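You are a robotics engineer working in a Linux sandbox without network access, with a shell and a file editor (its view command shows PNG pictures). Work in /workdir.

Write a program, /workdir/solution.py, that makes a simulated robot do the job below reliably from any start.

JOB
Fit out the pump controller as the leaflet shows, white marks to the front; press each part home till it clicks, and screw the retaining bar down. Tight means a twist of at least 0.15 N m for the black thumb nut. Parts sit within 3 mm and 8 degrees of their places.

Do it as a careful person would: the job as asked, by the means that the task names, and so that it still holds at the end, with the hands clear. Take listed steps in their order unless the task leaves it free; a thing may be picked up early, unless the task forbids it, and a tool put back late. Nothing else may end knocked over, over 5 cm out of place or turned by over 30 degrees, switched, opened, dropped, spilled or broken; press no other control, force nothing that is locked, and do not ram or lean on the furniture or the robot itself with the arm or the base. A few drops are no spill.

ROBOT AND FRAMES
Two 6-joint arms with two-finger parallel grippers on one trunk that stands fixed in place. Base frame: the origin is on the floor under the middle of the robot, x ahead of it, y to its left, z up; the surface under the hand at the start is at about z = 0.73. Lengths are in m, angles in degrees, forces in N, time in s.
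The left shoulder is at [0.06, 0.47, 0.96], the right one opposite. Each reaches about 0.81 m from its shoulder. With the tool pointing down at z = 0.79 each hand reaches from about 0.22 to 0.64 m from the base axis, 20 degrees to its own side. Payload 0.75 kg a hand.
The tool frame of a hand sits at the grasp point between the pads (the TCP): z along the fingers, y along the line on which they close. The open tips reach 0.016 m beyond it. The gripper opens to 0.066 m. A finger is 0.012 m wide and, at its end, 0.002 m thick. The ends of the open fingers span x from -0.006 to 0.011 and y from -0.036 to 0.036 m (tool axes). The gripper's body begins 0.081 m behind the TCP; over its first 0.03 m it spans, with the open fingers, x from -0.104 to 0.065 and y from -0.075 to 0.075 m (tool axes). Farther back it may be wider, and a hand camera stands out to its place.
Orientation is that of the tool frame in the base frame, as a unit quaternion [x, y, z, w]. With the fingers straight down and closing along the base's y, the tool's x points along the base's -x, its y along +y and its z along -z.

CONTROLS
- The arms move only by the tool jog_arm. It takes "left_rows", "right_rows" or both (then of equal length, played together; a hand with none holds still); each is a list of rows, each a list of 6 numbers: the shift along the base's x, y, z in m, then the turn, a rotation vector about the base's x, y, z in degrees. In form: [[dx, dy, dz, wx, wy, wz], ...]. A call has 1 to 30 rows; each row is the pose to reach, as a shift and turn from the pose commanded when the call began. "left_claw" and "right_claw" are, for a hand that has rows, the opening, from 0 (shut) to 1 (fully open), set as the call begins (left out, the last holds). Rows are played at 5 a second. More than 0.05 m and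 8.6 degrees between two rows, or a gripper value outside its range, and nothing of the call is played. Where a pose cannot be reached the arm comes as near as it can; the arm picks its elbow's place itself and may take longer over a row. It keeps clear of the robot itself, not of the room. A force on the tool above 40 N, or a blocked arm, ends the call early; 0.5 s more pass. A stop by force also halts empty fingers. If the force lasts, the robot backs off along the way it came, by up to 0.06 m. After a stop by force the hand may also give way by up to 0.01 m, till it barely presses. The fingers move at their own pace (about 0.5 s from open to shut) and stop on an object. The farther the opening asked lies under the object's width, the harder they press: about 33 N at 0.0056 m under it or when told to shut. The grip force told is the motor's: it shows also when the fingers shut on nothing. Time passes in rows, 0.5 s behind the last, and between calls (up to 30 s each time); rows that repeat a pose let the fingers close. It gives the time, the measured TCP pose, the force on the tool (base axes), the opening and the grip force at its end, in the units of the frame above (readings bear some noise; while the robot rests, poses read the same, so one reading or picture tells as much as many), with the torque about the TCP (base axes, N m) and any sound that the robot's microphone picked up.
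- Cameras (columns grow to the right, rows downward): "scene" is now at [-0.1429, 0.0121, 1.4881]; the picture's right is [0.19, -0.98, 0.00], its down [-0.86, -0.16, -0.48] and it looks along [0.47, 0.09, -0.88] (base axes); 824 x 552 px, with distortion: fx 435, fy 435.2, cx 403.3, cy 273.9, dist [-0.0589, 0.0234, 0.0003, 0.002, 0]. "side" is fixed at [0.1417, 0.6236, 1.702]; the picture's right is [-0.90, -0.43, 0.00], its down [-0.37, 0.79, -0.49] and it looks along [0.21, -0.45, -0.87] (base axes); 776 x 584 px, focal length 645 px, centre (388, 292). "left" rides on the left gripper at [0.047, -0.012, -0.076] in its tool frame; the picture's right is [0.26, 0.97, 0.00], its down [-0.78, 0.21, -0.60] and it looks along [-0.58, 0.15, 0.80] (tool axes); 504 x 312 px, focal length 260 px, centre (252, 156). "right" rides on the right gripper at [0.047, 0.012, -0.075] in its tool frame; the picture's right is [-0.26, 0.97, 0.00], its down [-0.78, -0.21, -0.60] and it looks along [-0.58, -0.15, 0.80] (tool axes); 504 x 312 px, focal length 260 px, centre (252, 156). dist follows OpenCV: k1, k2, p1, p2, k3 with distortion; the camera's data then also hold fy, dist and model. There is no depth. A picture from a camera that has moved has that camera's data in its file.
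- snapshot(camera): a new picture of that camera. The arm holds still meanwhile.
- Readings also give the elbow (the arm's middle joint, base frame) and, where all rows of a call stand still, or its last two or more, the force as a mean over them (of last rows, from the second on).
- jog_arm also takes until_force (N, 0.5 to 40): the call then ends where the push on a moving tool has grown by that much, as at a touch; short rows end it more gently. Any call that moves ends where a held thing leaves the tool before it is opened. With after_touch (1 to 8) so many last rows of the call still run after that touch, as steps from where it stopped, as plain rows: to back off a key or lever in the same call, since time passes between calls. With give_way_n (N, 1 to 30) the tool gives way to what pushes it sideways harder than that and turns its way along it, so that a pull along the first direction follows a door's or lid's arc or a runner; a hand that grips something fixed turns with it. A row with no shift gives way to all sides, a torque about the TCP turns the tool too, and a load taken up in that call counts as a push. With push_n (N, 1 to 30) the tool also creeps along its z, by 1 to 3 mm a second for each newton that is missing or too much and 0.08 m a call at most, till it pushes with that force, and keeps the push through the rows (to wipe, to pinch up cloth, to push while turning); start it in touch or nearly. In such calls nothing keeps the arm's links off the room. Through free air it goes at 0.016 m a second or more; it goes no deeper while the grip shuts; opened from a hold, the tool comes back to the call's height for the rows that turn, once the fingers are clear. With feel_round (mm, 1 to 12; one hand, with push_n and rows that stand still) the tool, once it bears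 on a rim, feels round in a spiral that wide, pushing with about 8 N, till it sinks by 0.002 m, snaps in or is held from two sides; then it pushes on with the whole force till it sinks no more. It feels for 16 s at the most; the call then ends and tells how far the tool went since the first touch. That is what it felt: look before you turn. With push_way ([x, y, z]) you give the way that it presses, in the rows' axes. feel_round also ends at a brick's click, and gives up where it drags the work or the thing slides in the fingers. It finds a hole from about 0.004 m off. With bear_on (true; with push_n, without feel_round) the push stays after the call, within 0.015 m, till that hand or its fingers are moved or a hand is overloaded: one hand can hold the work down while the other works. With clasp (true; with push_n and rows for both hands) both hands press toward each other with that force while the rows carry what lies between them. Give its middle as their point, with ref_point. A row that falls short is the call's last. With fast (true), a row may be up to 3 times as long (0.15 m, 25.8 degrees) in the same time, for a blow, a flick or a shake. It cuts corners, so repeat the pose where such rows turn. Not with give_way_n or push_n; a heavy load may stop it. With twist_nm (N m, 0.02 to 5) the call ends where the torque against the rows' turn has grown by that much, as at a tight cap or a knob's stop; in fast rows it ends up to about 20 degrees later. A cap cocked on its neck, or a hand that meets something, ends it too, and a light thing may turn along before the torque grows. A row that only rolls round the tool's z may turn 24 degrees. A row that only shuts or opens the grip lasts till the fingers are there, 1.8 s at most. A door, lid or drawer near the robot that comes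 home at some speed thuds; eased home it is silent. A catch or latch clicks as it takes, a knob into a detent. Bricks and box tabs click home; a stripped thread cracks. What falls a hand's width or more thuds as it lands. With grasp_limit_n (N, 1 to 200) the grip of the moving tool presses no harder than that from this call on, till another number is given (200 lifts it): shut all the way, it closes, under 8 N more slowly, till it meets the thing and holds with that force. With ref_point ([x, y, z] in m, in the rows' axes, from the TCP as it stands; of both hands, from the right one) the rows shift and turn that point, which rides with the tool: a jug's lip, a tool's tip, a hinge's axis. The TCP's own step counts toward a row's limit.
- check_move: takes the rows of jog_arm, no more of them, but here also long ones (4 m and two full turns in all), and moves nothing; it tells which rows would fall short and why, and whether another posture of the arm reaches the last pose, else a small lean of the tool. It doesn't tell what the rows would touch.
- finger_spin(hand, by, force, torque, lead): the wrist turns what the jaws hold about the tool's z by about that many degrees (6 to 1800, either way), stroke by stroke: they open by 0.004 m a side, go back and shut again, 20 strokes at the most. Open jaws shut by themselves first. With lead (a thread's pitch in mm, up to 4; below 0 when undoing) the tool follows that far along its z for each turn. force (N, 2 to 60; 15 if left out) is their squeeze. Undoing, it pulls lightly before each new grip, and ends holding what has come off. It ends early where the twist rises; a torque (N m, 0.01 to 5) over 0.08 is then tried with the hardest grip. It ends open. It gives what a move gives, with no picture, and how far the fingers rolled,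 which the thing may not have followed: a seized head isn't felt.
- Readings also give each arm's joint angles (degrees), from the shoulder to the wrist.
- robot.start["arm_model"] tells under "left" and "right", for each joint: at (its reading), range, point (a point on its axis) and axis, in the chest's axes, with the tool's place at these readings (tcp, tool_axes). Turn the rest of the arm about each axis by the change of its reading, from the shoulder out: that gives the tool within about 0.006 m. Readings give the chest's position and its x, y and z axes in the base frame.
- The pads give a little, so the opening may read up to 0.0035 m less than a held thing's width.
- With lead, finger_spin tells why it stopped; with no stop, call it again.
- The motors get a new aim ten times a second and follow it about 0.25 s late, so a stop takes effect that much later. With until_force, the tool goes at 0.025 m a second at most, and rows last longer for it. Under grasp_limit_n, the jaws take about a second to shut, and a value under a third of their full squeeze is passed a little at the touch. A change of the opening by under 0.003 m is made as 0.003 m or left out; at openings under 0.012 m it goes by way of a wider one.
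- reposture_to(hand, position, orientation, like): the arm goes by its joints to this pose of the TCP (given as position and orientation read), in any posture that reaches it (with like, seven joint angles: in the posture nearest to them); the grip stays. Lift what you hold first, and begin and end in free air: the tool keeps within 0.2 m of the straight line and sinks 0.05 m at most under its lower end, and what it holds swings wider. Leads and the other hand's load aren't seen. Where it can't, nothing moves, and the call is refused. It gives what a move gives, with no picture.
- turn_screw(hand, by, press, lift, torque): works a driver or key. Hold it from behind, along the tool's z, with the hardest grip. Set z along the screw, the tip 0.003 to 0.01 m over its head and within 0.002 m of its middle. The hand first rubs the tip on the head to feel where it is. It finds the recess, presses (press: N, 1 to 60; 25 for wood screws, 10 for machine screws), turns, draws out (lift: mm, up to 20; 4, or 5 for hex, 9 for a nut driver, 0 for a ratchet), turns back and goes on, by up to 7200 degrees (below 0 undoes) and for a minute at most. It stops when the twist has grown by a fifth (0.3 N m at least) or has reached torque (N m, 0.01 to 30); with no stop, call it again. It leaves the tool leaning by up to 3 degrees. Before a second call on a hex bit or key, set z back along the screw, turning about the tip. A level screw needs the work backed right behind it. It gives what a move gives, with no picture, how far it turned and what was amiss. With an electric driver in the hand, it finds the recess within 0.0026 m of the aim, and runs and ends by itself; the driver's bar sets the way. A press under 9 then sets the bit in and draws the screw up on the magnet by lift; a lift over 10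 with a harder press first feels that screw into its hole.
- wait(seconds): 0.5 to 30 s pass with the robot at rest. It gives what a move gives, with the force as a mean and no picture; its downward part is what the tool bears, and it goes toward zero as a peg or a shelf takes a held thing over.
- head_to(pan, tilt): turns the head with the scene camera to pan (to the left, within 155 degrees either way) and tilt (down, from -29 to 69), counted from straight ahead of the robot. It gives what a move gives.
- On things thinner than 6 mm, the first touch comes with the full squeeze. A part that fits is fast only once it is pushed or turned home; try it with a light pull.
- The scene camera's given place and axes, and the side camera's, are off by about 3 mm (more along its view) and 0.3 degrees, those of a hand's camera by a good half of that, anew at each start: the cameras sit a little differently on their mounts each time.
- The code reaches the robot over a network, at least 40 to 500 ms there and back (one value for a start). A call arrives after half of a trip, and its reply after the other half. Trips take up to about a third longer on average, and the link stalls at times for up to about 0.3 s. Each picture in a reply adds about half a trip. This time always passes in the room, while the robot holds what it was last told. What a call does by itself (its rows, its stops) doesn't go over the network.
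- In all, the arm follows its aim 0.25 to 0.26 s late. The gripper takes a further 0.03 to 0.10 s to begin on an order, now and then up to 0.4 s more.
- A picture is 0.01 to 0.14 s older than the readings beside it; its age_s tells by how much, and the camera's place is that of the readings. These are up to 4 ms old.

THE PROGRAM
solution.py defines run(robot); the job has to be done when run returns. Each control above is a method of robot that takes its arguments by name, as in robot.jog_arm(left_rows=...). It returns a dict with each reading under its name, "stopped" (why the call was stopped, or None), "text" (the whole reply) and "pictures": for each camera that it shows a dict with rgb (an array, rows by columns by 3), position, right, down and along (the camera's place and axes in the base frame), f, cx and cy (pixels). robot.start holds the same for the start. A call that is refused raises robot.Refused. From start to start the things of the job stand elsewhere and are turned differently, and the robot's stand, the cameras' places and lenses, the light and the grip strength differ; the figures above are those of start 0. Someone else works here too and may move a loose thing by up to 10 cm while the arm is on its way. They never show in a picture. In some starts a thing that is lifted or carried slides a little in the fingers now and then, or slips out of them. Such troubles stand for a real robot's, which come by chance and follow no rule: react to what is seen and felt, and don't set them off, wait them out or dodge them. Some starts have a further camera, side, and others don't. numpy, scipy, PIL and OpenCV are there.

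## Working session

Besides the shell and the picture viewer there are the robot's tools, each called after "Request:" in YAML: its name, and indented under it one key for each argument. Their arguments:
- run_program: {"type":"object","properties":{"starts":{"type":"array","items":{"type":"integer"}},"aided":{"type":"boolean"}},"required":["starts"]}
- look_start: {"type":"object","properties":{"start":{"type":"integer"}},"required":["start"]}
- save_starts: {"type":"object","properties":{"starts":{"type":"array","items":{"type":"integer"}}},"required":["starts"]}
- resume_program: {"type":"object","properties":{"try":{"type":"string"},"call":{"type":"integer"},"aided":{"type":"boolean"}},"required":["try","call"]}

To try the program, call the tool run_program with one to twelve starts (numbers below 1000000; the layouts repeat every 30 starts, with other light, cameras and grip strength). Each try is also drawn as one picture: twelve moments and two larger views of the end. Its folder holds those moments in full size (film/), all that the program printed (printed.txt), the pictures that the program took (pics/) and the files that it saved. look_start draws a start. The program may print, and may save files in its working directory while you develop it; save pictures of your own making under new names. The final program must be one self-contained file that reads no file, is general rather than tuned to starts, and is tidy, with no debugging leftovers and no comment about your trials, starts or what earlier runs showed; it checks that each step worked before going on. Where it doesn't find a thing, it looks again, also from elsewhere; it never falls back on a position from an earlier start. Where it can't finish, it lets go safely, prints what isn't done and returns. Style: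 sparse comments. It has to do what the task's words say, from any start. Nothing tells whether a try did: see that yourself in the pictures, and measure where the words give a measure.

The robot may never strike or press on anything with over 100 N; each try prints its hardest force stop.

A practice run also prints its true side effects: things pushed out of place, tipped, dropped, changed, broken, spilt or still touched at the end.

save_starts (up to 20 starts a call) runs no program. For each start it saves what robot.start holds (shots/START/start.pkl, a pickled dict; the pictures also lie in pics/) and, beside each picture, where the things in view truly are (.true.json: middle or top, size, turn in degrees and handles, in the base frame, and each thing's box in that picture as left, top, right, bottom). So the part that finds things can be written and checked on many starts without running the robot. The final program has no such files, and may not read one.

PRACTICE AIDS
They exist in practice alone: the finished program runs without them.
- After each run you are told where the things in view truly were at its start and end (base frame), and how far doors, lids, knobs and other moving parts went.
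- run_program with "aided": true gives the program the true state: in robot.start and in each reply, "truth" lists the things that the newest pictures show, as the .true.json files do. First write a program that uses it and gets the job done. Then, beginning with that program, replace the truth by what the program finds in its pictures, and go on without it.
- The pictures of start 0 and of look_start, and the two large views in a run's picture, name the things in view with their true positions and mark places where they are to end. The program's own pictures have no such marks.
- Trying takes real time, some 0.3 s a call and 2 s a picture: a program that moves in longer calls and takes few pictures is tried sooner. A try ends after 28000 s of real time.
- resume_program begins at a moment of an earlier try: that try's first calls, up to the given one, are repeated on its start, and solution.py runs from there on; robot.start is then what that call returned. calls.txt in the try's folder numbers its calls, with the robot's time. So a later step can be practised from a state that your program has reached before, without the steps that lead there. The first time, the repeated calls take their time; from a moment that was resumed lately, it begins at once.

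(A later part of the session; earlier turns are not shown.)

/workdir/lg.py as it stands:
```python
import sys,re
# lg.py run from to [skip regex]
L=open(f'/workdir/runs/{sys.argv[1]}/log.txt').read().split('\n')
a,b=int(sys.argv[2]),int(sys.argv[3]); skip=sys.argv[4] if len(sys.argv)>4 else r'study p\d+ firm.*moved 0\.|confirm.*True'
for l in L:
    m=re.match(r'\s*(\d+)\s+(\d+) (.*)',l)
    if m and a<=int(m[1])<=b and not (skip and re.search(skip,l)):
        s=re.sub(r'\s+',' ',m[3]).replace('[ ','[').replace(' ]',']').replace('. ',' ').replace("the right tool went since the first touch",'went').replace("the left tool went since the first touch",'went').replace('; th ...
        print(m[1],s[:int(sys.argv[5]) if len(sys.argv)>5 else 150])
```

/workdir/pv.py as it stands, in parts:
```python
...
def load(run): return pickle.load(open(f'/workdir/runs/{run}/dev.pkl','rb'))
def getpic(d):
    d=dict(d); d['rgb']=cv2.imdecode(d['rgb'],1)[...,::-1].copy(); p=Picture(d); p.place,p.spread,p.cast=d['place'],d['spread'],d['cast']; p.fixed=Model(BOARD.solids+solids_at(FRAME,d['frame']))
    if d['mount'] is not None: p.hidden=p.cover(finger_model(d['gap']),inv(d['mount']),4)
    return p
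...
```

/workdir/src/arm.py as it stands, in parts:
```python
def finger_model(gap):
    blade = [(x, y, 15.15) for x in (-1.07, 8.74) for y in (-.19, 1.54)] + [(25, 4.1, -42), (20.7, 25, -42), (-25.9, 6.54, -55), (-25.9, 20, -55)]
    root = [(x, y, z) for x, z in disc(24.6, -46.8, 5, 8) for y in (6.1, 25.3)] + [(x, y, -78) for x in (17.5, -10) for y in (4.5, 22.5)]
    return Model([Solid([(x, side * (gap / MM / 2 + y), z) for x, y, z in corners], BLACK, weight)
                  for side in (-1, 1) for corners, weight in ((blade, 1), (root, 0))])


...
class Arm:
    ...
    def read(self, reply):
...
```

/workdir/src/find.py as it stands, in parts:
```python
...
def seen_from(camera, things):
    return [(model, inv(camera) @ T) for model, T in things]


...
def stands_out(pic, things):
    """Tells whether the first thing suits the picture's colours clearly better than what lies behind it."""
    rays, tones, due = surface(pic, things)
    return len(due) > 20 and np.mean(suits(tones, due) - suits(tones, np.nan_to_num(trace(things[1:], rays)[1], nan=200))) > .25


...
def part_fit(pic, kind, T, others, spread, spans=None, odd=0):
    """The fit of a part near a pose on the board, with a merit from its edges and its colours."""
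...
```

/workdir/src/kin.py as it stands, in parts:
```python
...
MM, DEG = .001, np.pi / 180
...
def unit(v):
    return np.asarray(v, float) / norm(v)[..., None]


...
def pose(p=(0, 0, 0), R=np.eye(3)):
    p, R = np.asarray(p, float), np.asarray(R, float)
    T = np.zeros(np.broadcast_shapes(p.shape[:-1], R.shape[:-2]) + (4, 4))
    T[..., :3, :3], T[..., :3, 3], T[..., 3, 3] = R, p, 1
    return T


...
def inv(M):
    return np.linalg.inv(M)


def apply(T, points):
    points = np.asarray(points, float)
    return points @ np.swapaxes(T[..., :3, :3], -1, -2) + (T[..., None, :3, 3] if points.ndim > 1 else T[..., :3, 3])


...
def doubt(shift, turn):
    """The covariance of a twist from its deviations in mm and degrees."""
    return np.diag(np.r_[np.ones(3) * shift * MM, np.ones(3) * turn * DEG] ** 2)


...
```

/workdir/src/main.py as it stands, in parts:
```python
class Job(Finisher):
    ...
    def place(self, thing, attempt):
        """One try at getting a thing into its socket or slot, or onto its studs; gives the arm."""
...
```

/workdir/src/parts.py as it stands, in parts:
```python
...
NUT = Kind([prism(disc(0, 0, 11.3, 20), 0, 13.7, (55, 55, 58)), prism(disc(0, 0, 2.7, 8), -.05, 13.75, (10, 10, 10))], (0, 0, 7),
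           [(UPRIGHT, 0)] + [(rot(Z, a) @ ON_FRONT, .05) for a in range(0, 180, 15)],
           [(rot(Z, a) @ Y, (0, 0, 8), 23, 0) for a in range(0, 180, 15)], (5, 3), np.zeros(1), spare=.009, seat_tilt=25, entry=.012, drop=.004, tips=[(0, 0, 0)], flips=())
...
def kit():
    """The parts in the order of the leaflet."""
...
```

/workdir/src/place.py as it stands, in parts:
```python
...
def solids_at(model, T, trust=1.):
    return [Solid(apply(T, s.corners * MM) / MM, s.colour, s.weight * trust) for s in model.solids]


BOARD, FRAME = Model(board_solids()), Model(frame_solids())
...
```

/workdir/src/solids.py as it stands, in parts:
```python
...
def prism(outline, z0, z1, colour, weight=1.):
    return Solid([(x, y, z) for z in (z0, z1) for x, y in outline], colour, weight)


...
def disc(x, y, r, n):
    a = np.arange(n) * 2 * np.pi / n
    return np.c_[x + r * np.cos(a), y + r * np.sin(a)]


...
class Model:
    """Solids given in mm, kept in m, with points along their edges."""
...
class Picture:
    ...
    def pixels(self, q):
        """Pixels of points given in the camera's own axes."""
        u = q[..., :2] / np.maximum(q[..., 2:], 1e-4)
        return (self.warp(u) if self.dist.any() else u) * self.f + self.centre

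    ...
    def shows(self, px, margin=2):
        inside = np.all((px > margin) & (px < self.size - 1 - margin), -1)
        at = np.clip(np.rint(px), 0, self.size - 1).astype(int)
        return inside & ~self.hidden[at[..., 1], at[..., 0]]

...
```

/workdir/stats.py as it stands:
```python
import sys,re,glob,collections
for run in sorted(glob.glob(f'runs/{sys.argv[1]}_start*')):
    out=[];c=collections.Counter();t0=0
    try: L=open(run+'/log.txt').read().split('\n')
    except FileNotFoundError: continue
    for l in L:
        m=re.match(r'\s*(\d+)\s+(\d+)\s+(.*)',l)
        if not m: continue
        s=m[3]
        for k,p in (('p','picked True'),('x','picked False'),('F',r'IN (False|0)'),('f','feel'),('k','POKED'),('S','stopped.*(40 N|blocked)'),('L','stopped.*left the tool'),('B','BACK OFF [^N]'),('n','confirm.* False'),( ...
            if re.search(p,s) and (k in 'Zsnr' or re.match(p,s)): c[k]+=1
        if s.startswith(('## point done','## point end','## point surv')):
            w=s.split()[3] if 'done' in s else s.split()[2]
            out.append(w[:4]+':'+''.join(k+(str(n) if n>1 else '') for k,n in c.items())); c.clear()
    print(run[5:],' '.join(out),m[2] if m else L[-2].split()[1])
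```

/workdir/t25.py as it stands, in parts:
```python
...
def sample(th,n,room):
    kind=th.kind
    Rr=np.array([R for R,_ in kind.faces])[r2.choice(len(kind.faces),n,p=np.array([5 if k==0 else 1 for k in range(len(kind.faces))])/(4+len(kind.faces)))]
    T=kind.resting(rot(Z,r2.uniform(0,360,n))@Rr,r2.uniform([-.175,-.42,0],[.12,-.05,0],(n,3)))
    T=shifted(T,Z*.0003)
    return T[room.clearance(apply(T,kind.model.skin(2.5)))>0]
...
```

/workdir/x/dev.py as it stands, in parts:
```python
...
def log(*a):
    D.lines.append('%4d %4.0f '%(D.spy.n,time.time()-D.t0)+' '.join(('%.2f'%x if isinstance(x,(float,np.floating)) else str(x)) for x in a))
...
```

```bash
cd /workdir; python stats.py 054; python lg.py 054_start79 0 2000 | awk '/done retaining/{f=1} f' | cut -c1-170 | head -90
```

```text
054_start111 surv:n gree:p2f grey:p3f rear:p2f2 fron:p2f2 supp:p2S red:p yell:np blue:p2 blac:p oran:p reta:s4pSf2F2 left:p3 righ:pf end: 5260
054_start70 surv: gree:p4n2xsf grey:p2f rear:p3f fron:p3f3F supp:sp2 red:p yell:p blue:p blac:p oran:ps reta:pfs left:p2f righ:pf end: 3553
054_start71 surv: gree:p2f grey:p2sf rear:p2f2 fron:p2sf supp:pS red:ps yell:p blue:p blac:ps oran:p reta:spf left:p2f righ:p end: 3324
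054_start79 surv:n2 gree:p2s2f3F grey:p3sf8F3 rear:p2f fron:p2f supp:p red:s2p yell:p blue:p blac:ps oran:p reta:p end:B4n16x2 3587
054_start80 surv: gree:p3f grey:p2f rear:p2f fron:p2f supp:sp2 red:ps yell:ps blue:ps blac:ps oran:p reta:psf left:p2f righ:pf end: 2710
054_start82 surv: gree:p3f grey:p2rxf rear:p2f fron:p3f supp:p red:p yell:p blue:p blac:p oran:p end:p2Ls3Fkx2B4n2 1996
054_start83 surv: gree:nxp2f grey:p3f rear:p3f fron:pf supp:p red:p yell:p blue:s4pF2 blac:p oran:p reta:pf left:pf righ:p end: 2566
054_start84 surv: gree:p2sf grey:p3f rear:p3sf fron:psf supp:p2Ls red:p yell:p blue:ps3F3 blac:p end:Ln20B4 4061
054_start86 surv: gree:p2f grey:pf rear:sp3f fron:p2f supp:p red:p yell:p blue:p blac:p oran:p reta:p left:p2 righ:p end: 2608
054_start91 surv: gree:p2f grey:p4f rear:p2f fron:p3f2 supp:p red:p yell:p blue:p blac:ps4F oran:p reta:p2sf left:p2 righ:n2x2BpFf end: 3500
054_start93 surv: gree:sp3f grey:p2f rear:p3f2 fron:p2f supp:p red:p yell:p blue:Lp3sF blac:ps oran:p reta:ps2f left:n2x2p2f righ:p end: 5057
054_start96 surv: gree:p2sf grey:p3f rear:p2sf2 fron:p3f supp:p3 red:p yell:p blue:sp2 blac:p oran:ps reta:p left:p2s righ:p end: 5389
527 ## point done retaining bar
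528 BACK OFF no way was found to bring the left thumb nut to its place
530  frame 0.54 1557 0.01 [0.7 -0.2 0.1] 0.98
532  frame 0.55 1806 1.67 [1.2 0.4 -0.1] 0.46
532  confirm p162 left thumb nut False 0 0 -0.12 [27.9 -88.6 31.2] up [0 -0 1.]
536  frame 0.58 132 2.36 [1.2 0.4 -0.1] 0.46
536  confirm p164 left thumb nut False 0.51 0.22 0.62 [-141.6 -221.7 7.2] up [0 -0 1.]
540  frame 0.57 117 0.69 [1.2 0.4 -0.1] 0.46
540  confirm p166 left thumb nut False 0.50 0.22 0.61 [-141.6 -221.6 7.1] up [-0 -0 1.]
542  frame 0 0 0.00 [1.2 0.4 -0.1] 0.46
544  frame 0 0 0.00 [1.2 0.4 -0.1] 0.46
546  frame 0 0 0.00 [1.2 0.4 -0.1] 0.46
548  frame 0.52 372 4.57 [0.9 0.4 -0.1] 0.44
572  confirm p181 left thumb nut False 0 0.57 0.25 [49.9 83.6 35.5] up [1 -0 0.]
575  look p182 False 0.56 144 2.29
575  confirm p182 left thumb nut False 0.20 0.67 0.50 [87.2 -636.2 -1.6] up [0.01 -0 1.]
577  confirm p183 left thumb nut False 0.17 0.19 0.25 [64.5 -400.3 11.3] up [1 0 -0.]
581 BACK OFF no way was found to bring the left thumb nut to its place
583  frame 0.54 1533 0.01 [0.7 -0.2 0.1] 0.98
585  frame 0.60 1326 0.28 [1.1 0 -0.] 0.45
585  confirm p186 left thumb nut False 0.34 0.43 0.55 [-15.8 134.9 46.1] up [0.97 0 0.23]
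587  frame 0.57 1059 2.06 [0.8 0.1 0.] 0.36
587 plan left thumb nut 2500 62.06 L w23 c40.0 31>31(-65,303 ly) L w23 c2.5 40>50(-69,303 up) L w23 c0.0 0>0(seat)
589 picked False 50.00 0.00
589 plan left thumb nut 1500 21.03 L w23 c0.0 15>15(-65,303 ly) L w23 c2.5 45>45(-104,191 up) L w23 c0.0 0>0(seat)
591  confirm p189 left thumb nut False 0.42 0.45 0.63 [75.4 216.1 25.6] up [1 -0.01 0.07]
591 picked False 50.00 0.10
593  confirm p190 left thumb nut False 0.45 0.62 0.67 [69.9 311.4 11.3] up [1 0 0.]
595  confirm p191 left thumb nut False 0.41 0.76 0.69 [37 356.6 11.3] up [1 0 -0.]
603 COMB p195 left thumb nut 0.37 [78 218 0.] [233.4 114.4 36.6] up [-0 -1 0.04]
607  confirm p197 left thumb nut False 0.50 0.20 0.59 [-141.6 -221.6 7.1] up [0 -0 1.]
610 BACK OFF no way was found to bring the left thumb nut to its place
612  frame 0.55 1557 0.01 [0.7 -0.2 0.1] 0.98
614  frame 0.55 1218 0.31 [0.8 -0 0.4] 0.35
614  confirm p200 left thumb nut False 0.14 0.47 0.33 [42.9 -11.5 73.5] up [1 0.01 -0.07]
623 COMB p204 left thumb nut 0.51 [78 218 0.] [229.2 115 27.6] up [-0.7 -0.36 -0.62]
627  confirm p206 left thumb nut False 0.51 0.22 0.62 [-141.5 -221.3 7.1] up [-0 -0 1.]
636 COMB p210 left thumb nut 0.50 [78 218 0.] [228 114.2 20.5] up [-0.05 0.81 0.59]
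640  confirm p212 left thumb nut False 0.47 0.21 0.58 [-141.5 -221.4 7.1] up [0 -0 1.]
645  confirm p214 left thumb nut False 0.48 0.37 0.58 [70.5 262.4 11.3] up [1 0 -0.]
648 BACK OFF no way was found to bring the left thumb nut to its place
650  frame 0.54 1530 0.01 [0.7 -0.2 0.2] 0.98
652  frame 0 0 0.00 [0.7 -0.2 0.2] 1.79
652  confirm p217 left thumb nut False 0.46 0.48 0.61 [70.5 311.8 11.3] up [1 -0 -0.]
654  frame 0 0 0.00 [0.7 -0.2 0.2] 1.79
654 FAILED no way was found to bring the left thumb nut to its place
655 BACK OFF None
655 ## point end
```

```bash
cd /workdir && export OMP_NUM_THREADS=1; python lg.py 054_start79 0 40 | cut -c1-170 | head -50; python pv.py 3 1.3 0 054_start79 164 166 197 >/dev/null
```

```text
5 set up [-0.39 0 -0.74] ['grey plug', 'supply module']
21  confirm p8 left thumb nut False 0.59 0.27 0.73 [-142 -221.9 7.3] up [0 -0 1.]
23  confirm p9 left thumb nut False 0.61 0.60 0.91 [46.2 -147.7 45.4] up [0.99 0.01 -0.15]
29 ## point surveyed
29 plan green plug 1500 18.24 R w31 c0.6 5>5(98,-334 ly) R w31 c0.6 55>35(seat)
36 picked True 29.80 32.80
36 plan green plug 1200 14.55 R w31 c0.0 -1>5(105,-233 ly) R w31 c0.6 55>35(seat)
```

View /workdir/v/a.png

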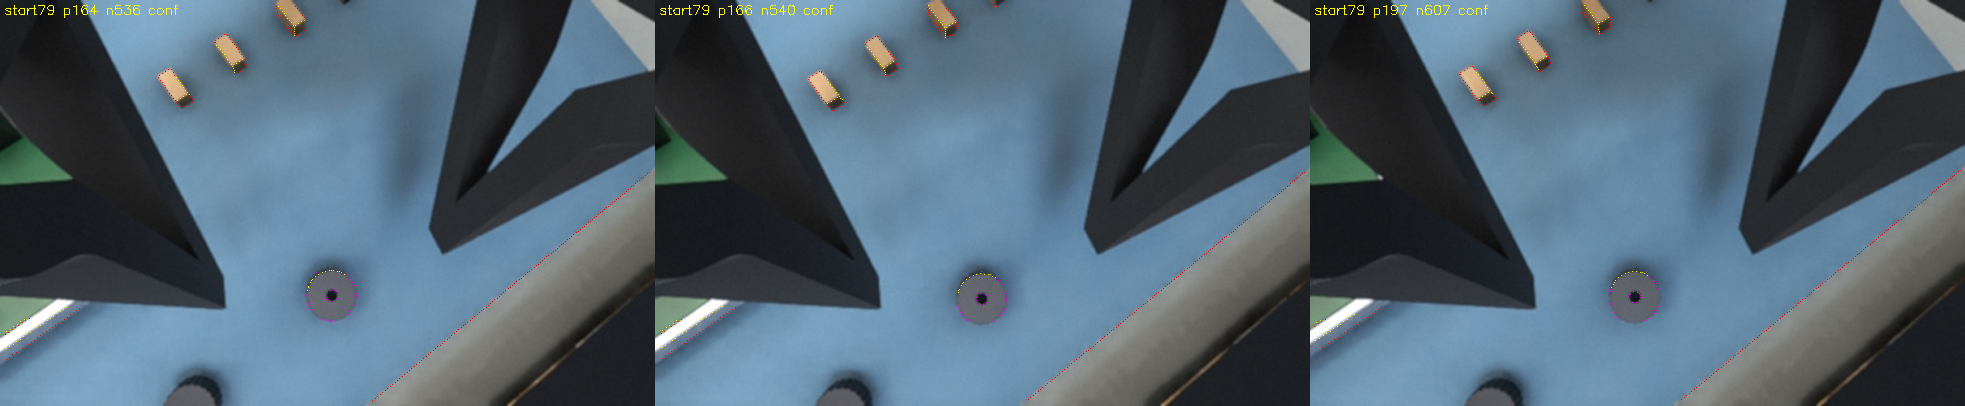

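```bash
cd /workdir && export OMP_NUM_THREADS=1; cat src/solids.py | sed -n 1,400p
```

```text
class Solid:
    """The convex hull of some corners (mm); weight tells how much its edges count in a fit."""

    def __init__(self, corners, colour, weight=1.):
        self.corners, self.colour, self.weight = np.asarray(corners, float), np.array(colour, float), weight
        hull = ConvexHull(self.corners)
        faces = hull.equations * [1, 1, 1, -1]
        kind = (faces[:, :3] @ faces[:, :3].T > .9999).argmax(1)
        self.planes = faces[np.unique(kind)]
        self.edges = [np.delete(s, k) for i, s in enumerate(hull.simplices) for k, j in enumerate(hull.neighbors[i])
                      if j > i and kind[i] != kind[j]]


def prism(outline, z0, z1, colour, weight=1.):
    return Solid([(x, y, z) for z in (z0, z1) for x, y in outline], colour, weight)


def oblong(x0, x1, y0, y1):
    return [(x0, y0), (x1, y0), (x1, y1), (x0, y1)]


def box(x0, x1, y0, y1, z0, z1, colour, weight=1.):
    return prism(oblong(x0, x1, y0, y1), z0, z1, colour, weight)


def disc(x, y, r, n):
    a = np.arange(n) * 2 * np.pi / n
    return np.c_[x + r * np.cos(a), y + r * np.sin(a)]


def ring(outer, inner, z0, z1, colour, weight=1.):
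    return [prism([outer[i - 1], outer[i], inner[i], inner[i - 1]], z0, z1, colour, weight) for i in range(len(outer))]


class Model:
    """Solids given in mm, kept in m, with points along their edges."""

    def __init__(self, solids, spacing=1.5):
        self.solids = solids
        most = max(len(s.planes) for s in solids)
        self.planes = np.array([np.vstack([s.planes] + [s.planes[:1]] * (most - len(s.planes))) for s in solids]) * [1, 1, 1, .001]
        self.low = np.array([s.corners.min(0) for s in solids]) / 1000
        self.high = np.array([s.corners.max(0) for s in solids]) / 1000
        self.colours = np.array([s.colour for s in solids])
        self.corners = np.vstack([s.corners for s in solids]) / 1000
        first = np.cumsum([0] + [len(s.corners) for s in solids])
        rows = []
        for k, s in enumerate(solids):
            for a, b in s.edges if s.weight else ():
                n = int(np.linalg.norm(s.corners[a] - s.corners[b]) / spacing)
                rows += [(a + first[k], b + first[k], (i + .5) / n, s.weight, k) for i in range(n)]
        rows = np.array(rows).reshape(-1, 5)
        self.ends, self.along, self.weights, self.owner = rows[:, :2].astype(int), rows[:, 2], rows[:, 3], rows[:, 4].astype(int)
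        a, b = self.corners[self.ends[:, 0]], self.corners[self.ends[:, 1]]
        self.points, self.tangents = a + (b - a) * self.along[:, None], unit(b - a)

    def cast(self, origin, rays):
        """Distance, solid and face normal of the first thing each ray meets."""
        depth, which, normal = np.full(len(rays), np.inf), np.full(len(rays), -1), np.zeros((len(rays), 3))
        step = 1 / np.where(np.abs(rays) < 1e-9, 1e-9, rays).astype('f4')
        near, far = np.float32(0), np.float32(np.inf)
        for k in range(3):
            a = np.outer(step[:, k], (self.low[:, k] - origin[k]).astype('f4'))
            b = np.outer(step[:, k], (self.high[:, k] - origin[k]).astype('f4'))
            near, far = np.maximum(near, np.minimum(a, b)), np.minimum(far, np.maximum(a, b))
        i, j = np.nonzero(near <= far)
        rate = np.einsum('nfk,nk->nf', self.planes[j, :, :3], rays[i])
        rate[np.abs(rate) < 1e-12] = 1e-12
        t = (self.planes[..., 3] - self.planes[..., :3] @ origin)[j] / rate
        enter = np.where(rate < 0, t, -np.inf)
        face, t0 = enter.argmax(1), enter.max(1)
        hit = np.flatnonzero((t0 < np.where(rate > 0, t, np.inf).min(1)) & (t0 > 0))
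        hit = hit[np.argsort(-t0[hit])]
        depth[i[hit]], which[i[hit]], normal[i[hit]] = t0[hit], j[hit], self.planes[j[hit], face[hit], :3]
        return depth, which, normal

    def distance(self, points, within):
        """A lower bound of each point's distance to the model, below zero inside it."""
        p = points.reshape(-1, 3)
        d = np.full(len(p), within)
        x, y, z = np.ascontiguousarray(p.T)
        for k in np.flatnonzero(np.all((self.low < p.max(0) + within) & (self.high > p.min(0) - within), 1)):
            low, high = self.low[k] - within, self.high[k] + within
            i = np.flatnonzero((z < high[2]) & (y > low[1]) & (y < high[1]) & (x > low[0]) & (x < high[0]))
            d[i] = np.minimum(d[i], (self.planes[k, :, :3] @ p[i].T - self.planes[k, :, 3:]).max(0))
        return d.reshape(points.shape[:-1])

    def skin(self, spacing):
        """Points about this far apart (mm) on the model's surface."""
        points = [self.corners]
        for s in self.solids:
            for a, b, c in s.corners[ConvexHull(s.corners).simplices]:
                n = int(max(norm(a - b), norm(b - c), norm(c - a)) / spacing * 2) + 1
                u, v = grid(np.arange(n + 1), np.arange(n + 1))
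                points.append((a + np.outer(u, b - a) / n + np.outer(v, c - a) / n)[u + v <= n] * MM)
        points = np.vstack(points)
        points = points[self.distance(points, MM) > -.1 * MM]
        outermost = points[np.argsort(-norm(points - points.mean(0)))]
        return outermost[np.unique(np.floor(outermost / (spacing * MM)), axis=0, return_index=True)[1]]


class Picture:
    def __init__(self, data):
        self.rgb = np.asarray(data['rgb'])[..., :3]
        self.told = pose(data['position'], Rotation.from_matrix(np.array([data['right'], data['down'], data['along']]).T).as_matrix())
        self.f = np.array([data['f'], data.get('fy', data['f'])])
        self.centre = np.array([data['cx'], data['cy']]) - .5
        self.dist = np.asarray(data.get('dist', np.zeros(5)), float)
        self.size = np.array(self.rgb.shape[1::-1])
        self.tone = cv2.GaussianBlur(np.sqrt(self.rgb.astype('f4') + 6) * 16, (0, 0), .6)
        self.hidden = np.zeros(self.rgb.shape[:2], bool)
        self.blurs = {}
        self.near_bias = 0  # above zero, near edges count more than far ones

    def blurred(self, width):
        if width not in self.blurs:
            self.blurs[width] = cv2.GaussianBlur(self.tone, (0, 0), width)
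        return self.blurs[width]

    def cover(self, model, T, margin):
        """The pixels that a model takes up, widened by a margin."""
        mask = np.zeros(self.rgb.shape[:2], 'u1')
        for s in model.solids:
            px = np.clip(self.pixels(apply(T, s.corners * MM)), -2e4, 2e4)
            cv2.fillConvexPoly(mask, cv2.convexHull(np.rint(px * 16).astype('i4')), 1, shift=4)
        return cv2.dilate(mask, cv2.getStructuringElement(cv2.MORPH_ELLIPSE, (2 * margin + 1,) * 2)) > 0

    def warp(self, u):
        k1, k2, p1, p2, k3 = self.dist
        x, y = u[..., 0], u[..., 1]
        r = np.minimum(x * x + y * y, 2.5)
        g = 1 + r * (k1 + r * (k2 + r * k3))
        return np.stack([x * g + 2 * p1 * x * y + p2 * (r + 2 * x * x), y * g + p1 * (r + 2 * y * y) + 2 * p2 * x * y], -1)

    def pixels(self, q):
        """Pixels of points given in the camera's own axes."""
        u = q[..., :2] / np.maximum(q[..., 2:], 1e-4)
        return (self.warp(u) if self.dist.any() else u) * self.f + self.centre

    def rays(self, px):
        goal = u = (np.asarray(px, float) - self.centre) / self.f
        for _ in range(8 * int(self.dist.any())):
            u = u + goal - self.warp(u)
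        return unit(np.concatenate([u, np.ones_like(u[..., :1])], -1))

    def shows(self, px, margin=2):
        inside = np.all((px > margin) & (px < self.size - 1 - margin), -1)
        at = np.clip(np.rint(px), 0, self.size - 1).astype(int)
        return inside & ~self.hidden[at[..., 1], at[..., 0]]

    def sample(self, px, image=None):
        image = self.tone if image is None else image
        flat = np.asarray(px, 'f4').reshape(-1, 2)
        rows = np.vstack([flat, np.zeros((-len(flat) % 256 or 256, 2), 'f4')]).reshape(-1, 256, 2)
        got = cv2.remap(image, rows, None, cv2.INTER_LINEAR, borderMode=cv2.BORDER_REPLICATE)
        return got.reshape(-1, *image.shape[2:])[:len(flat)].reshape(np.shape(px)[:-1] + image.shape[2:])


def trace(things, rays):
    """Casts camera rays at (model, pose in the camera) pairs: depth, colour, normal, thing."""
    depth, colour = np.full(len(rays), np.inf), np.full((len(rays), 3), np.nan)
    normal, thing = np.zeros((len(rays), 3)), np.full(len(rays), -1)
    for k, (model, T) in enumerate(things):
        d, which, n = model.cast(inv(T)[:3, 3], rays @ T[:3, :3])
        m = d < depth
        depth[m], colour[m], normal[m], thing[m] = d[m], model.colours[which[m]], n[m] @ T[:3, :3].T, k
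    return depth, colour, normal, thing


class Outline:
    """The visible edge points of the first of some things, with the colour step across each."""

    def __init__(self, pic, things, most=900):
        model, T = things[0]
        q = apply(T, model.points)
        px = pic.pixels(q)
        way = pic.pixels(q + model.tangents @ T[:3, :3].T * .001) - px
        length = norm(way)
        i = np.flatnonzero((q[:, 2] > .02) & pic.shows(px, 3) & (length > 1e-3))
        share, extent = np.cumsum(length[i] * np.sqrt(model.weights[i])), length ** pic.near_bias
        extent *= len(i) / (extent[i].sum() + 1e-9)
        if len(i) > 3 * most:
            i, extent = i[np.unique(np.searchsorted(share, np.linspace(0, share[-1], 3 * most)))], np.ones(len(px))
        across = way[i, ::-1] * [1, -1] / length[i, None]
        d, c, n, _ = (v.reshape(2, len(i), *v.shape[1:]) for v in trace(things, pic.rays(np.vstack([px[i] - .25 * across, px[i] + .25 * across]))))
        far = norm(q[i])
        slack = .0006 + far * .004
        seen = (d.min(0) > far - slack) & (d.min(0) < far + 2 * slack)
        step = np.sqrt(c[1] + 6) * 16 - np.sqrt(c[0] + 6) * 16
        same = norm(step) < 1
        seen &= ~(same & (np.sum(n[0] * n[1], 1) > .8))
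        self.index, self.px, self.across = i[seen], px[i][seen], across[seen]
        self.step, self.crease = np.nan_to_num(step[seen]), same[seen]
        self.points = model.points[self.index]
        self.weights = model.weights[self.index] * np.where(self.crease, .4, 1.) * extent[self.index]

    def response(self, slope):
        """How well colour slopes (points, ..., 3) suit the expected steps; hue counts more than brightness."""
        trust = np.clip((norm(self.step) - 25) / 50, 0, .9).reshape((-1,) + (1,) * (slope.ndim - 2))
        signed = np.einsum('n...c,nc->n...', slope, unit(self.step - .7 * self.step.mean(1, keepdims=True) + 1e-6))
        return trust * np.maximum(signed, 0) + (1 - trust) * norm(slope)

    def peaks(self, pic, span):
        """Offsets across each edge point at which the picture has an edge, and their strengths."""
        s = np.arange(-span - 1.5, span + 1.6, .5)
        at = self.px[:, None] + s[:, None] * self.across[:, None]
        v = pic.sample(at)
        r = self.response(v[:, 3:] - v[:, :-3]) * pic.shows(at[:, 3:], 0) * pic.shows(at[:, :-3], 0)
        a, b, c = r[:, :-2], r[:, 1:-1], r[:, 2:]
        top = (b > a) & (b >= c) & (b > 5)
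        offset = (s[3:] + s[:-3])[1:-1] / 2 + .25 * (a - c) / np.minimum(a - 2 * b + c, -1e-6) * top
        return offset, top * b ** 2 / (b ** 2 + 18 ** 2)


def pull(offset, strength, shift, width):
    """The offset that each edge point is drawn to, and how firmly."""
    w = strength ** 2 * np.exp(-.5 * ((offset - shift[:, None]) / width) ** 2)
    total = w.sum(1)
    return (w * offset).sum(1) / (total + 1e-9), total / (total + .15)


def edge_rates(pic, T, outline):
    """Change of each edge point's offset with a twist of the thing."""
    moved = pic.pixels(apply(T @ screw(np.eye(6) * 1e-5), outline.points)) - pic.pixels(apply(T, outline.points))
    return np.einsum('knc,nc->nk', moved, outline.across) / 1e-5


def search(pic, things, spread, keep=1):
    """Poses of the first thing, within a covariance, at which its edges roughly suit the picture."""
    T = things[0][1]
    edges = Outline(pic, things, most=110)
    if len(edges.px) < 12:
        return [T]
    root = np.linalg.cholesky(spread)
    J = edge_rates(pic, T, edges) @ root
    sizes, ways = np.linalg.eigh(J.T @ J / len(J))
    sizes = np.sqrt(np.maximum(sizes, 1e-6))
    best, reach = np.zeros((1, 6)), np.full(6, 1.2)
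    for blur in (4, 2.4, 1.4)[int(np.sum(sizes.max() < np.array([8, 3]))):]:
        count = int(np.clip(np.prod(1 + 2 * reach * sizes / blur) * 4, 200, 14000 if len(best) == 1 else 3000))
        u = np.repeat(best, count // len(best), 0)
        u = np.vstack([best, u + rng.normal(size=u.shape) * reach * np.clip(sizes / blur * 2, .3, 1)])
        score = []
        for some in np.array_split(u, len(u) // 1000 + 1):
            px = pic.pixels(apply(T @ screw(some @ (root @ ways).T), edges.points)).transpose(1, 0, 2)
            step = edges.across[:, None] * blur
            r = edges.response(pic.sample(px + step, pic.blurred(blur)) - pic.sample(px - step, pic.blurred(blur)))
            score.append(edges.weights @ np.where(pic.shows(px), r / (r + 25), .15) / edges.weights.sum())
        score, chosen = np.concatenate(score) - .002 * norm(u) ** 2, []
        for _ in range(keep if blur < 2 else 3 * keep):
            chosen.append(u[score.argmax()])
            score[norm((u - chosen[-1]) * sizes) < 1.5 * blur] -= 1
        best, reach = np.array(chosen), np.minimum(reach, blur / sizes * .7)
    return list(T @ screw(best @ (root @ ways).T))


class Fit:
    """A thing's pose in a camera, drawn to the picture's edges from `start` and held by a guess and its covariance."""

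    def __init__(self, pic, things, spread, start=None, spans=(4, 2.5, 2), edges_of=Outline):
        model, guess = things[0]
        self.pose, self.score, self.length, self.knowledge = guess if start is None else start, 0, 0, np.zeros((6, 6))
        for span in spans:
            edges = edges_of(pic, [(model, self.pose)] + things[1:])
            if len(edges.px) < 12:
                self.score = 0
                break
            offset, strength = edges.peaks(pic, span)
            J, away, d = edge_rates(pic, self.pose, edges), unscrew(inv(guess) @ self.pose), np.zeros(6)
            self.length = len(np.unique(np.rint(edges.px / 4), axis=0)) * 3
            weights = edges.weights * min(self.length / 5, 150) / len(J)
            for width in np.geomspace(span / 1.5, max(.7, span / 4), 5):
                drawn, firm = pull(offset, strength, J @ d, width)
                self.knowledge, push = J.T @ (J * (firm * weights)[:, None]), J.T @ (firm * weights * drawn)
                d = np.linalg.solve(self.knowledge + inv(spread), push - np.linalg.solve(spread, away))
            self.pose = self.pose @ screw(d)
            self.score = pull(offset, strength, J @ d, .7)[1] @ weights / weights.sum()
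        away = unscrew(inv(guess) @ self.pose)
        self.surprise = away @ np.linalg.solve(spread, away)
        self.noise = inv(self.knowledge + inv(doubt(100, 30)))
        self.measured = self.pose @ screw(self.noise @ np.linalg.solve(spread, away))


def best_fit(pic, things, spread, keep=2):
    fits = [Fit(pic, things, spread, start) for start in search(pic, things, spread, keep) + [None]]
    return max(fits, key=lambda f: f.score - .002 * f.surprise)
```

```bash
cd /workdir && export OMP_NUM_THREADS=1; cat > t27.py <<'E'
from pv import *
import glob,re
out=[]
for run in sorted(glob.glob('runs/05[04]_start*')):
    name=run[5:]; R=load(name)
    txt=open(run+'/printed.txt').read()
    row=[]
    for k,d in enumerate(R['pics']):
        if d['cam']=='scene': continue
        for i,T in d['show']:
            if i in (11,12) and T[2,2]>.95 and abs(T[2,3])<.002 and T[0,3]<.07 and T[1,3]<.1 and 'conf' in d['tag']:
                p=getpic(d); a=np.arange(0,360,30)*DEG
                top=apply(inv(p.place)@T,np.c_[.007*np.cos(a),.007*np.sin(a),a*0+.0137])
                px=p.pixels(top)
                if not p.shows(px).all(): continue
                c=np.exp(np.log(np.median(p.sample(px,p.rgb),0)+20.)-p.cast)-20
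                sight=unit(apply(T,NUT.centre)-p.place[:3,3])
                row.append((k,round(c.mean()),round(np.arccos(-sight[2])/DEG)))
                out.append((name,k,i,c,sight))
    print(name,[r[1:] for r in row])
pickle.dump(out,open('/tmp/nutcol.pkl','wb'))
print(np.percentile([o[3] for o in out],[2,10,50,90,98],axis=0))
E
python t27.py
```

```text
050_start62 [(81, 9), (95, 7), (78, 19), (73, 16), (61, 18), (97, 10)]
050_start64 [(87, 6), (89, 9), (56, 18), (81, 16), (62, 18), (113, 13)]
050_start65 [(83, 8), (85, 8), (88, 14), (79, 10)]
050_start67 [(88, 25), (80, 10), (70, 20), (80, 16), (69, 19), (68, 46), (112, 10)]
050_start68 [(74, 9), (92, 8), (61, 20), (77, 16), (61, 18), (92, 7)]
050_start72 [(89, 12), (80, 8), (69, 19), (91, 14), (79, 19), (88, 9)]
050_start73 [(92, 5), (93, 6), (65, 17), (81, 15), (76, 20), (114, 10)]
050_start74 [(90, 7), (65, 16), (52, 27), (82, 6)]
050_start75 [(88, 10), (86, 12), (66, 35), (105, 8)]
050_start76 [(99, 7), (95, 7)]
050_start77 [(67, 16), (93, 14), (71, 20), (75, 15), (76, 19), (61, 17)]
050_start78 [(84, 17), (79, 15), (59, 21), (98, 16), (62, 24), (114, 14)]
054_start111 [(96, 20), (73, 12), (58, 19), (80, 13), (80, 42), (89, 27)]
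054_start70 [(80, 8), (79, 7), (68, 18), (106, 6)]
054_start71 [(78, 16), (86, 9), (65, 19), (76, 15), (84, 15), (118, 9)]
054_start79 [(101, 29), (102, 8), (108, 9), (109, 9), (109, 9), (109, 9), (109, 9)]
054_start80 [(86, 15), (85, 9), (60, 20), (88, 16), (63, 17), (78, 15)]
054_start82 [(99, 30), (62, 10)]
054_start83 [(98, 14), (70, 13), (73, 10), (58, 19)]
054_start84 [(79, 21), (82, 12)]
054_start86 [(83, 9), (92, 7), (76, 20), (90, 16), (76, 20), (60, 18)]
054_start91 [(87, 8), (93, 9), (67, 19), (58, 16), (63, 13), (154, 8), (94, 10), (118, 8)]
054_start93 [(87, 18), (65, 8), (130, 19), (53, 21), (75, 20), (68, 17), (81, 43), (71, 63)]
054_start96 [(64, 7), (76, 12), (61, 19), (80, 14), (85, 43), (93, 27)]
[[ 52.203  55.408  61.824]
 [ 56.646  60.925  66.431]
 [ 75.42   80.064  87.101]
 [ 97.139 105.615 117.488]
 [107.389 116.18  128.744]]
```

```bash
cd /workdir && grep -h "confirm.*nut" runs/054_start79/log.txt | cut -c1-130 | head -24; for s in 91 93; do echo $s; grep -E "confirm.*nut|picked|BACK|COMB|point" runs/054_start$s/log.txt | awk '/done retaining/{f=1} f' | cut -c1-130 | head -32; done
```

```text
  21  248   confirm p8 right thumb nut True 0.69 0.42 0.86 [-144.7 -144.8    7.4] up [0.03 0.02 1.  ]
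  21  252   confirm p8 left thumb nut False 0.59 0.27 0.73 [-142.  -221.9    7.3] up [ 0. -0.  1.]
  23  260   confirm p9 left thumb nut False 0.61 0.60 0.91 [  46.2 -147.7   45.4] up [ 0.99  0.01 -0.15]
  25  267   confirm p10 left thumb nut True 0.51 0.69 0.86 [ 38.7 -81.3  37.9] up [ 1.    0.01 -0.09]
 532 2328   confirm p162 left thumb nut False 0 0 -0.12 [ 27.9 -88.6  31.2] up [ 0. -0.  1.]
 536 2343   confirm p164 left thumb nut False 0.51 0.22 0.62 [-141.6 -221.7    7.2] up [ 0. -0.  1.]
 540 2366   confirm p166 left thumb nut False 0.50 0.22 0.61 [-141.6 -221.6    7.1] up [-0. -0.  1.]
 572 2522   confirm p181 left thumb nut False 0 0.57 0.25 [49.9 83.6 35.5] up [ 1. -0.  0.]
 575 2533   confirm p182 left thumb nut False 0.20 0.67 0.50 [  87.2 -636.2   -1.6] up [ 0.01 -0.    1.  ]
 577 2539   confirm p183 left thumb nut False 0.17 0.19 0.25 [  64.5 -400.3   11.3] up [ 1.  0. -0.]
 580 2562   confirm p184 left thumb nut True 0.39 0.50 0.64 [-18.3 122.2  31.3] up [0. 0. 1.]
 585 2695   confirm p186 left thumb nut False 0.34 0.43 0.55 [-15.8 134.9  46.1] up [0.97 0.   0.23]
 587 2707   confirm p187 left thumb nut True 0.44 0.80 0.76 [ 71.6 219.4  11.3] up [ 1.  0. -0.]
 589 2826   confirm p188 left thumb nut True 0.50 0.62 0.75 [ 78.1 218.3  25.5] up [ 1.   -0.01  0.07]
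 591 2869   confirm p189 left thumb nut False 0.42 0.45 0.63 [ 75.4 216.1  25.6] up [ 1.   -0.01  0.07]
 593 2876   confirm p190 left thumb nut False 0.45 0.62 0.67 [ 69.9 311.4  11.3] up [1. 0. 0.]
 595 2882   confirm p191 left thumb nut False 0.41 0.76 0.69 [ 37.  356.6  11.3] up [ 1.  0. -0.]
 607 2925   confirm p197 left thumb nut False 0.50 0.20 0.59 [-141.6 -221.6    7.1] up [ 0. -0.  1.]
 609 2946   confirm p198 left thumb nut True 0.45 0.56 0.67 [43.6 -4.3 61.3] up [1.   0.01 0.03]
 614 3072   confirm p200 left thumb nut False 0.14 0.47 0.33 [ 42.9 -11.5  73.5] up [ 1.    0.01 -0.07]
 627 3122   confirm p206 left thumb nut False 0.51 0.22 0.62 [-141.5 -221.3    7.1] up [-0. -0.  1.]
 640 3190   confirm p212 left thumb nut False 0.47 0.21 0.58 [-141.5 -221.4    7.1] up [ 0. -0.  1.]
 645 3218   confirm p214 left thumb nut False 0.48 0.37 0.58 [ 70.5 262.4  11.3] up [ 1.  0. -0.]
 647 3226   confirm p215 left thumb nut True 0.45 0.62 0.66 [ 68.3 311.8  11.3] up [ 1. -0. -0.]
91
 494 1782 ## point done retaining bar
 497 1815   confirm p146 left thumb nut True 0.64 0.81 1.05 [ -56.9 -250.     7. ] up [-0.  0.  1.]
 504 1823 picked True 20.70 33.10
 511 1862   confirm p149 left thumb nut True 0.69 0.83 1.10 [-162.5    9.6    6.2] up [0. 0. 1.]
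 514 1873   confirm p150 left thumb nut True 0.74 0.79 1.13 [-161.1   10.     6.2] up [0. 0. 1.]
 521 1880 picked True 21.80 32.80
 524 1895 ## point over left thumb nut
 535 1919 ## point released
 649 2419 ## point done left thumb nut
 652 2429   confirm p174 right thumb nut False 0.00 0.00 0.00 [-126.5 -176.6    7.1] up [0. 0. 1.]
 652 2430 picked False 50.00 0.00
 654 2434   confirm p175 right thumb nut True 0.46 0.81 0.86 [-254.9 -138.2    1.7] up [ 1.  0. -0.]
 656 2509   confirm p176 right thumb nut True 0.29 0.92 0.75 [-259.6 -139.9  -11.5] up [1.   0.   0.01]
 656 2509 picked False 50.00 0.10
 657 2633 BACK OFF no way was found to bring the right thumb nut to its place
 661 2646   confirm p178 right thumb nut False 0.30 0.64 0.62 [-258.5 -137.3  -27.4] up [1.   0.01 0.07]
 669 2678 COMB p182 right thumb nut 0.36 [-127. -177.    0.] [  8.9 -22.3  63.6] up [-0.81  0.39  0.44]
 673 2699   confirm p184 right thumb nut True 0.67 0.42 0.88 [-121.6 -101.6    7.1] up [ 0. -0.  1.]
 675 2706   confirm p185 right thumb nut True 0.51 0.12 0.57 [-121.7 -101.5    7.2] up [ 0. -0.  1.]
 681 2716 picked True 21.40 33.60
 683 2723 ## point over right thumb nut
 701 2756 ## point over right thumb nut
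 715 2807 ## point released
 917 3496 ## point done right thumb nut
 918 3500 BACK OFF None
 918 3500 ## point end
93
 579 2024 ## point done retaining bar
 582 2049   confirm p172 left thumb nut False 0.00 0.01 0.01 [ -87.3 -318.5    7.2] up [-0.  0.  1.]
 582 2049 picked False 51.50 0.10
 590 2073 COMB p176 left thumb nut 0.68 [ -87. -318.    0.] [ -55.8 -162.9   45.8] up [ 0.99  0.14 -0.04]
 592 2082   confirm p177 left thumb nut False 0.60 0.25 0.65 [ -66.  -151.2   35.5] up [ 1. -0.  0.]
 594 2090   confirm p178 left thumb nut True 0.75 0.84 1.17 [-119.7 -262.7    7.3] up [-0.04 -0.07  1.  ]
 596 2115   confirm p179 left thumb nut True 0.68 0.81 1.08 [-118.7 -262.2    7. ] up [0.02 0.03 1.  ]
 596 2115 picked False 51.50 0.00
 598 2135   confirm p180 left thumb nut True 0.73 0.72 1.09 [-119.8 -262.7    6.9] up [0.02 0.02 1.  ]
 603 2145 picked True 21.60 33.10
 610 2166   confirm p183 left thumb nut True 0.75 0.58 1.04 [-162.2  -54.2    9. ] up [ 0. -0.  1.]
 613 2177   confirm p184 left thumb nut True 0.63 0.66 0.95 [-162.4  -53.5    8.6] up [-0.  0.  1.]
 618 2187 picked True 22.40 32.80
 620 2194 ## point over left thumb nut
 638 2242 ## point released
 838 2940 ## point done left thumb nut
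 841 2960   confirm p223 right thumb nut True 0.65 0.66 0.98 [ -28.1 -350.7    7.1] up [ 0. -0.  1.]
 846 2968 picked True 21.60 33.10
 848 2975 ## point over right thumb nut
 858 3004 ## point released
1566 5053 ## point done right thumb nut
1567 5057 BACK OFF None
1567 5057 ## point end
```

```bash
cd /workdir && export OMP_NUM_THREADS=1; cat > t28.py <<'E'
from pv import *
import glob,re,copy
def nutkind(solids):
    k=copy.copy(NUT); k.model=Model(solids); return k
hole=prism(disc(0, 0, 2.7, 8), -.05, 13.75, (10, 10, 10))
KS={'old':NUT,
 'one70':nutkind([prism(disc(0, 0, 11.3, 20), 0, 13.7, (72, 74, 80)),hole]),
 'two':nutkind([prism(disc(0, 0, 11.3, 20), 0, 13.65, (45, 46, 50)),prism(disc(0,0,11.25,20),13,13.7,(88,92,100),weight=0),hole])}
K=kit(); res={}
for run in sorted(glob.glob('runs/05[04]_start*'))[::1]:
    name=run[5:]; R=load(name); nr=0
    for k,d in enumerate(R['pics']):
        if d['cam']=='scene': continue
        for i,T in d['show'][-1:]:
            if i not in (11,12) or T[2,2]<.9: continue
            tag=d['tag'].split()[-1]
            if tag=='conf' and not(abs(T[2,3])<.002 and T[0,3]<.07 and T[1,3]<.1): continue
            if tag=='rise':
                nr+=1
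                if nr%6: continue
            if tag=='comb': continue
            p=getpic(d)
            fixed=Model(BOARD.solids+solids_at(FRAME,d['frame'])+[s for j,P in enumerate(d['poses']) if d['done'][j] for s in solids_at(K[j].kind.model,P,.5)])
            others=[(fixed,pose())]
            if tag=='study':
                p.hidden[:]=False; p.near_bias=.5; others+=[(finger_model(d['gap']+MM),p.place@inv(d['mount']))]
            row=[]
            for n,kind in KS.items():
                sp={'conf':doubt([1.5,1.5,.4],[.7,.7,3]),'rise':doubt([.3,.3,1.5],[1.2,1.2,.7]),'study':doubt([2,2,2],[2,2,2])}[tag]
                f=part_fit(p,kind,T,others,sp,(4,2.5,2))
                so=stands_out(p,seen_from(p.place,[(kind.model,f.on_board)]+others))
                row.append(np.r_[f.score,f.colour,f.merit,so,(apply(f.on_board,kind.centre)-apply(T,kind.centre))/MM])
            res.setdefault(tag,[]).append(row)
for tag,v in res.items():
    v=np.array(v); print(tag,len(v))
    for j,n in enumerate(KS):
        print(' ',n,'mean',v[:,j].mean(0),'p5',np.percentile(v[:,j,:3],3,axis=0),'sd of diff',(v[:,j,4:]-v[:,0,4:]).std(0))
E
time python t28.py
```

```text
conf 118
  old mean [0.67  0.597 0.968 0.424 0.004 0.    0.004] p5 [0.468 0.164 0.574] sd of diff [0. 0. 0.]
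  one70 mean [ 0.661  0.771  1.046  0.805  0.004 -0.     0.002] p5 [0.462 0.511 0.755] sd of diff [0.005 0.006 0.002]
  two mean [ 0.626  0.773  1.013  0.915  0.027 -0.008 -0.023] p5 [0.442 0.654 0.802] sd of diff [0.085 0.064 0.021]
study 293
  old mean [ 0.655  0.707  1.007  0.727  0.024 -0.021 -0.306] p5 [0.542 0.214 0.724] sd of diff [0. 0. 0.]
  one70 mean [ 0.651  0.757  1.029  0.867  0.018 -0.013 -0.343] p5 [0.521 0.475 0.859] sd of diff [0.034 0.041 0.106]
  two mean [ 0.608  0.738  0.975  0.945 -0.01  -0.017 -0.43 ] p5 [0.463 0.516 0.752] sd of diff [0.092 0.104 0.258]
rise 134
  old mean [ 0.587  0.676  0.924  0.582  0.002  0.075 -0.116] p5 [0.451 0.437 0.757] sd of diff [0. 0. 0.]
  one70 mean [ 0.582  0.759  0.961  0.993 -0.007  0.082 -0.133] p5 [0.443 0.655 0.851] sd of diff [0.02  0.015 0.026]
  two mean [ 0.563  0.793  0.958  1.    -0.051  0.105 -0.14 ] p5 [0.359 0.692 0.712] sd of diff [0.055 0.037 0.075]
real	1m27.244s
user	1m26.303s
sys	0m0.800s
```

```bash
cd /workdir && python lg.py 054_start82 0 2000 'zzz' | awk '/done orange/{f=1} f' | cut -c1-170 | head -90
```

```text
421 ## point done orange card
424  confirm p126 retaining bar True 0.82 0.79 1.21 [-105.2 309.7 16.1] up [-0 0 1.]
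424 plan retaining bar 0 4.04 L w18 c0.3 5>5(seat)
426  confirm p127 retaining bar True 0.78 0.92 1.24 [-105.5 309.8 16.2] up [-0 0 1.]
431  study p128 firm 0.64 0.26 0.64 moved 0.41 gap 17.2 
431 picked True 17.20 33.10
431 plan retaining bar 0 3.75 L w18 c0.0 -1>5(seat)
432 stopped stopped in row 6 (left hand): the held thing left the tool
441 COMB p132 retaining bar 1.01 [-65 274 0.] [-120.4 308.3 19.5] up [-0.44 -0 0.9]
441 plan retaining bar 0 4.11 L w18 c0.3 27>5(seat)
443  confirm p133 retaining bar True 0.60 0.74 0.96 [-118.2 306.9 19.6] up [-0.45 -0.01 0.9]
448  study p134 LOOSE 0.43 10.49 0.48 moved 7.67 [-0.5 -4.9 -2.3 -1.4 0.9 0.2] gap 18.5 
448 picked True 18.50 33.00
448 plan retaining bar 0 2.13 L w18 c0.0 -1>6(seat)
451  study p135 LOOSE 0.53 0.63 0.58 moved 6.32 [0.3 3.6 1.4 2.1 -0.3 -0.3] gap 18.5 [2.2 -4.1 38.8 -1.4 1.2 -0.5]
451 plan retaining bar 0 2.25 L w18 c0.0 -1>4(seat)
453  study p136 firm 0.54 0.81 0.55 moved 1.46 gap 18.5 [2.6 1.2 39.7 -0.2 1.1 -0.2]
453 ## point over retaining bar
455  study p137 firm 0.55 0.35 0.54 moved 0.77 gap 18.5 [2.9 -0 21.9 0.3 1.2 0.3]
458  study p138 firm 0.54 0.66 0.53 moved 1.30 gap 18.5 [0.2 0.6 22.7 -0.4 -0.2 -0.1]
461  study p139 firm 0.54 1.34 0.54 moved 1.79 gap 18.5 [-1.9 2.7 20 0.9 0.7 -0.9]
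464  study p140 firm 0.51 2.11 0.55 moved 1.89 gap 18.5 [1.5 2.6 22.9 1.2 -0.2 0.2]
466  lined [1.8 1.4 23.7 -0.2 -0.1 0.6]
469  frame 0.68 624 1.86 [0.6 -0.3 -0.1] 0.31
469  study p141 LOOSE 0.62 7.17 0.68 moved 14.84 [-0.6 -2.4 -2.6 -4.7 -0.1 1.1] gap 18.5 [3.1 5.7 9.9 6.5 -0.2 -0.3]
469  IN False [3.1 5.7 9.9 6.5 -0.2 -0.3] 20.19
471  study p142 firm 0.60 1.30 0.61 moved 1.90 gap 18.5 [2.9 6.1 20.8 7.3 -0.1 -0.2]
471 plan retaining bar 0 2.23 L w18 c0.0 -1>11(seat)
474  study p143 firm 0.69 0.36 0.72 moved 0.82 gap 18.5 [-0.4 -1.4 36 0.4 0.2 0.2]
474 ## point over retaining bar
476  study p144 firm 0.70 0.12 0.72 moved 0.27 gap 18.5 [-0.1 -2.1 21.9 -0.3 0.1 -0.1]
479  study p145 firm 0.70 0.09 0.74 moved 0.34 gap 18.3 [0.3 -0 21.3 0.1 0.1 -0.3]
482  study p146 firm 0.71 0.06 0.74 moved 0.38 gap 18.3 [0.8 -2.1 25.8 -0.4 -0.2 0.1]
484  study p147 firm 0.70 0.02 0.74 moved 0.16 gap 18.3 [0.7 -0.5 22.9 0 -0.2 0.1]
486  lined [-0.7 -0 23.2 -0 0.1 -0.]
488 stopped stopped in row 3 (left hand): it sank and bears again, or is held from two sides
491 ## point released
492  frame 0.63 1230 0.23 [0.7 -0.2 0.] 0.36
492  rise p148 retaining bar 16.52 0.67 [-1.5 0 16.5 -2 -2.2 0.4]
501 POKED 0
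502  frame 0.64 1491 0.25 [0.5 -0.1 -0.] 0.42
502  rise p150 retaining bar 20.76 0.58 [-0.6 -0.1 20.8 -0.2 -0.7 0.1]
502 plan retaining bar 0 3.72 L w18 c0.3 5>5(seat)
504  confirm p151 retaining bar True 0.58 0.50 0.83 [37.6 63.1 139.8] up [-0 -0 1.]
510  confirm p152 retaining bar True 0.57 0.49 0.81 [37.9 64.3 139.9] up [-0 0 1.]
510 picked False 23.10 0.00
513  confirm p153 retaining bar True 0.63 0.86 1.02 [24.2 96.4 48.5] up [1 0.01 0.03]
514 BACK OFF no way was found to bring the retaining bar to its place
516  frame 0.57 1554 0.03 [-0 -0 -0.1] 0.92
518  frame 0.55 1896 0.26 [0.7 -0.4 -0.] 0.42
518  confirm p155 retaining bar False 0.20 0.48 0.41 [50.6 95.5 28.2] up [0 -0 1.]
526 COMB p159 retaining bar 1.03 [33 60 0.] [32 54.6 123.3] up [0.98 -0 0.18]
527 BACK OFF no way was found to bring the retaining bar to its place
529  frame 0.60 1527 0.05 [0.1 0.1 -0.1] 0.92
531  frame 0.62 1941 0.12 [0.3 -0.2 -0.1] 0.43
531  confirm p161 retaining bar True 0.84 0.84 1.26 [67.4 70.9 28.2] up [-0 0 1.]
531 plan retaining bar 1500 23.35 L w18 c20.2 20>20(seat)
533  confirm p162 retaining bar False 0.65 0.69 1.00 [74.2 67.3 36.2] up [0.99 0.03 -0.16]
533 picked False 49.90 0.10
541 COMB p166 retaining bar 1.10 [67 71 0.] [31.3 55.2 123.3] up [0.99 -0 0.12]
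542 BACK OFF no way was found to bring the retaining bar to its place
544  frame 0.59 1521 0.04 [0.2 0.1 -0.1] 0.92
546  frame 0.63 1842 0.09 [0.3 -0.2 -0.1] 0.43
546  confirm p168 retaining bar True 0.78 0.86 1.21 [67.2 14.4 28.3] up [-0 0 1.]
547 BACK OFF no way was found to bring the retaining bar to its place
549  frame 0.57 1545 0.03 [-0 0 -0.1] 0.92
551  frame 0.59 2085 0.44 [0.7 0.1 -0.] 0.31
551  confirm p170 retaining bar True 0.83 0.84 1.18 [49 14.4 28.3] up [0 -0 1.]
551 FAILED no way was found to bring the retaining bar to its place
552 BACK OFF None
552 ## point end
```

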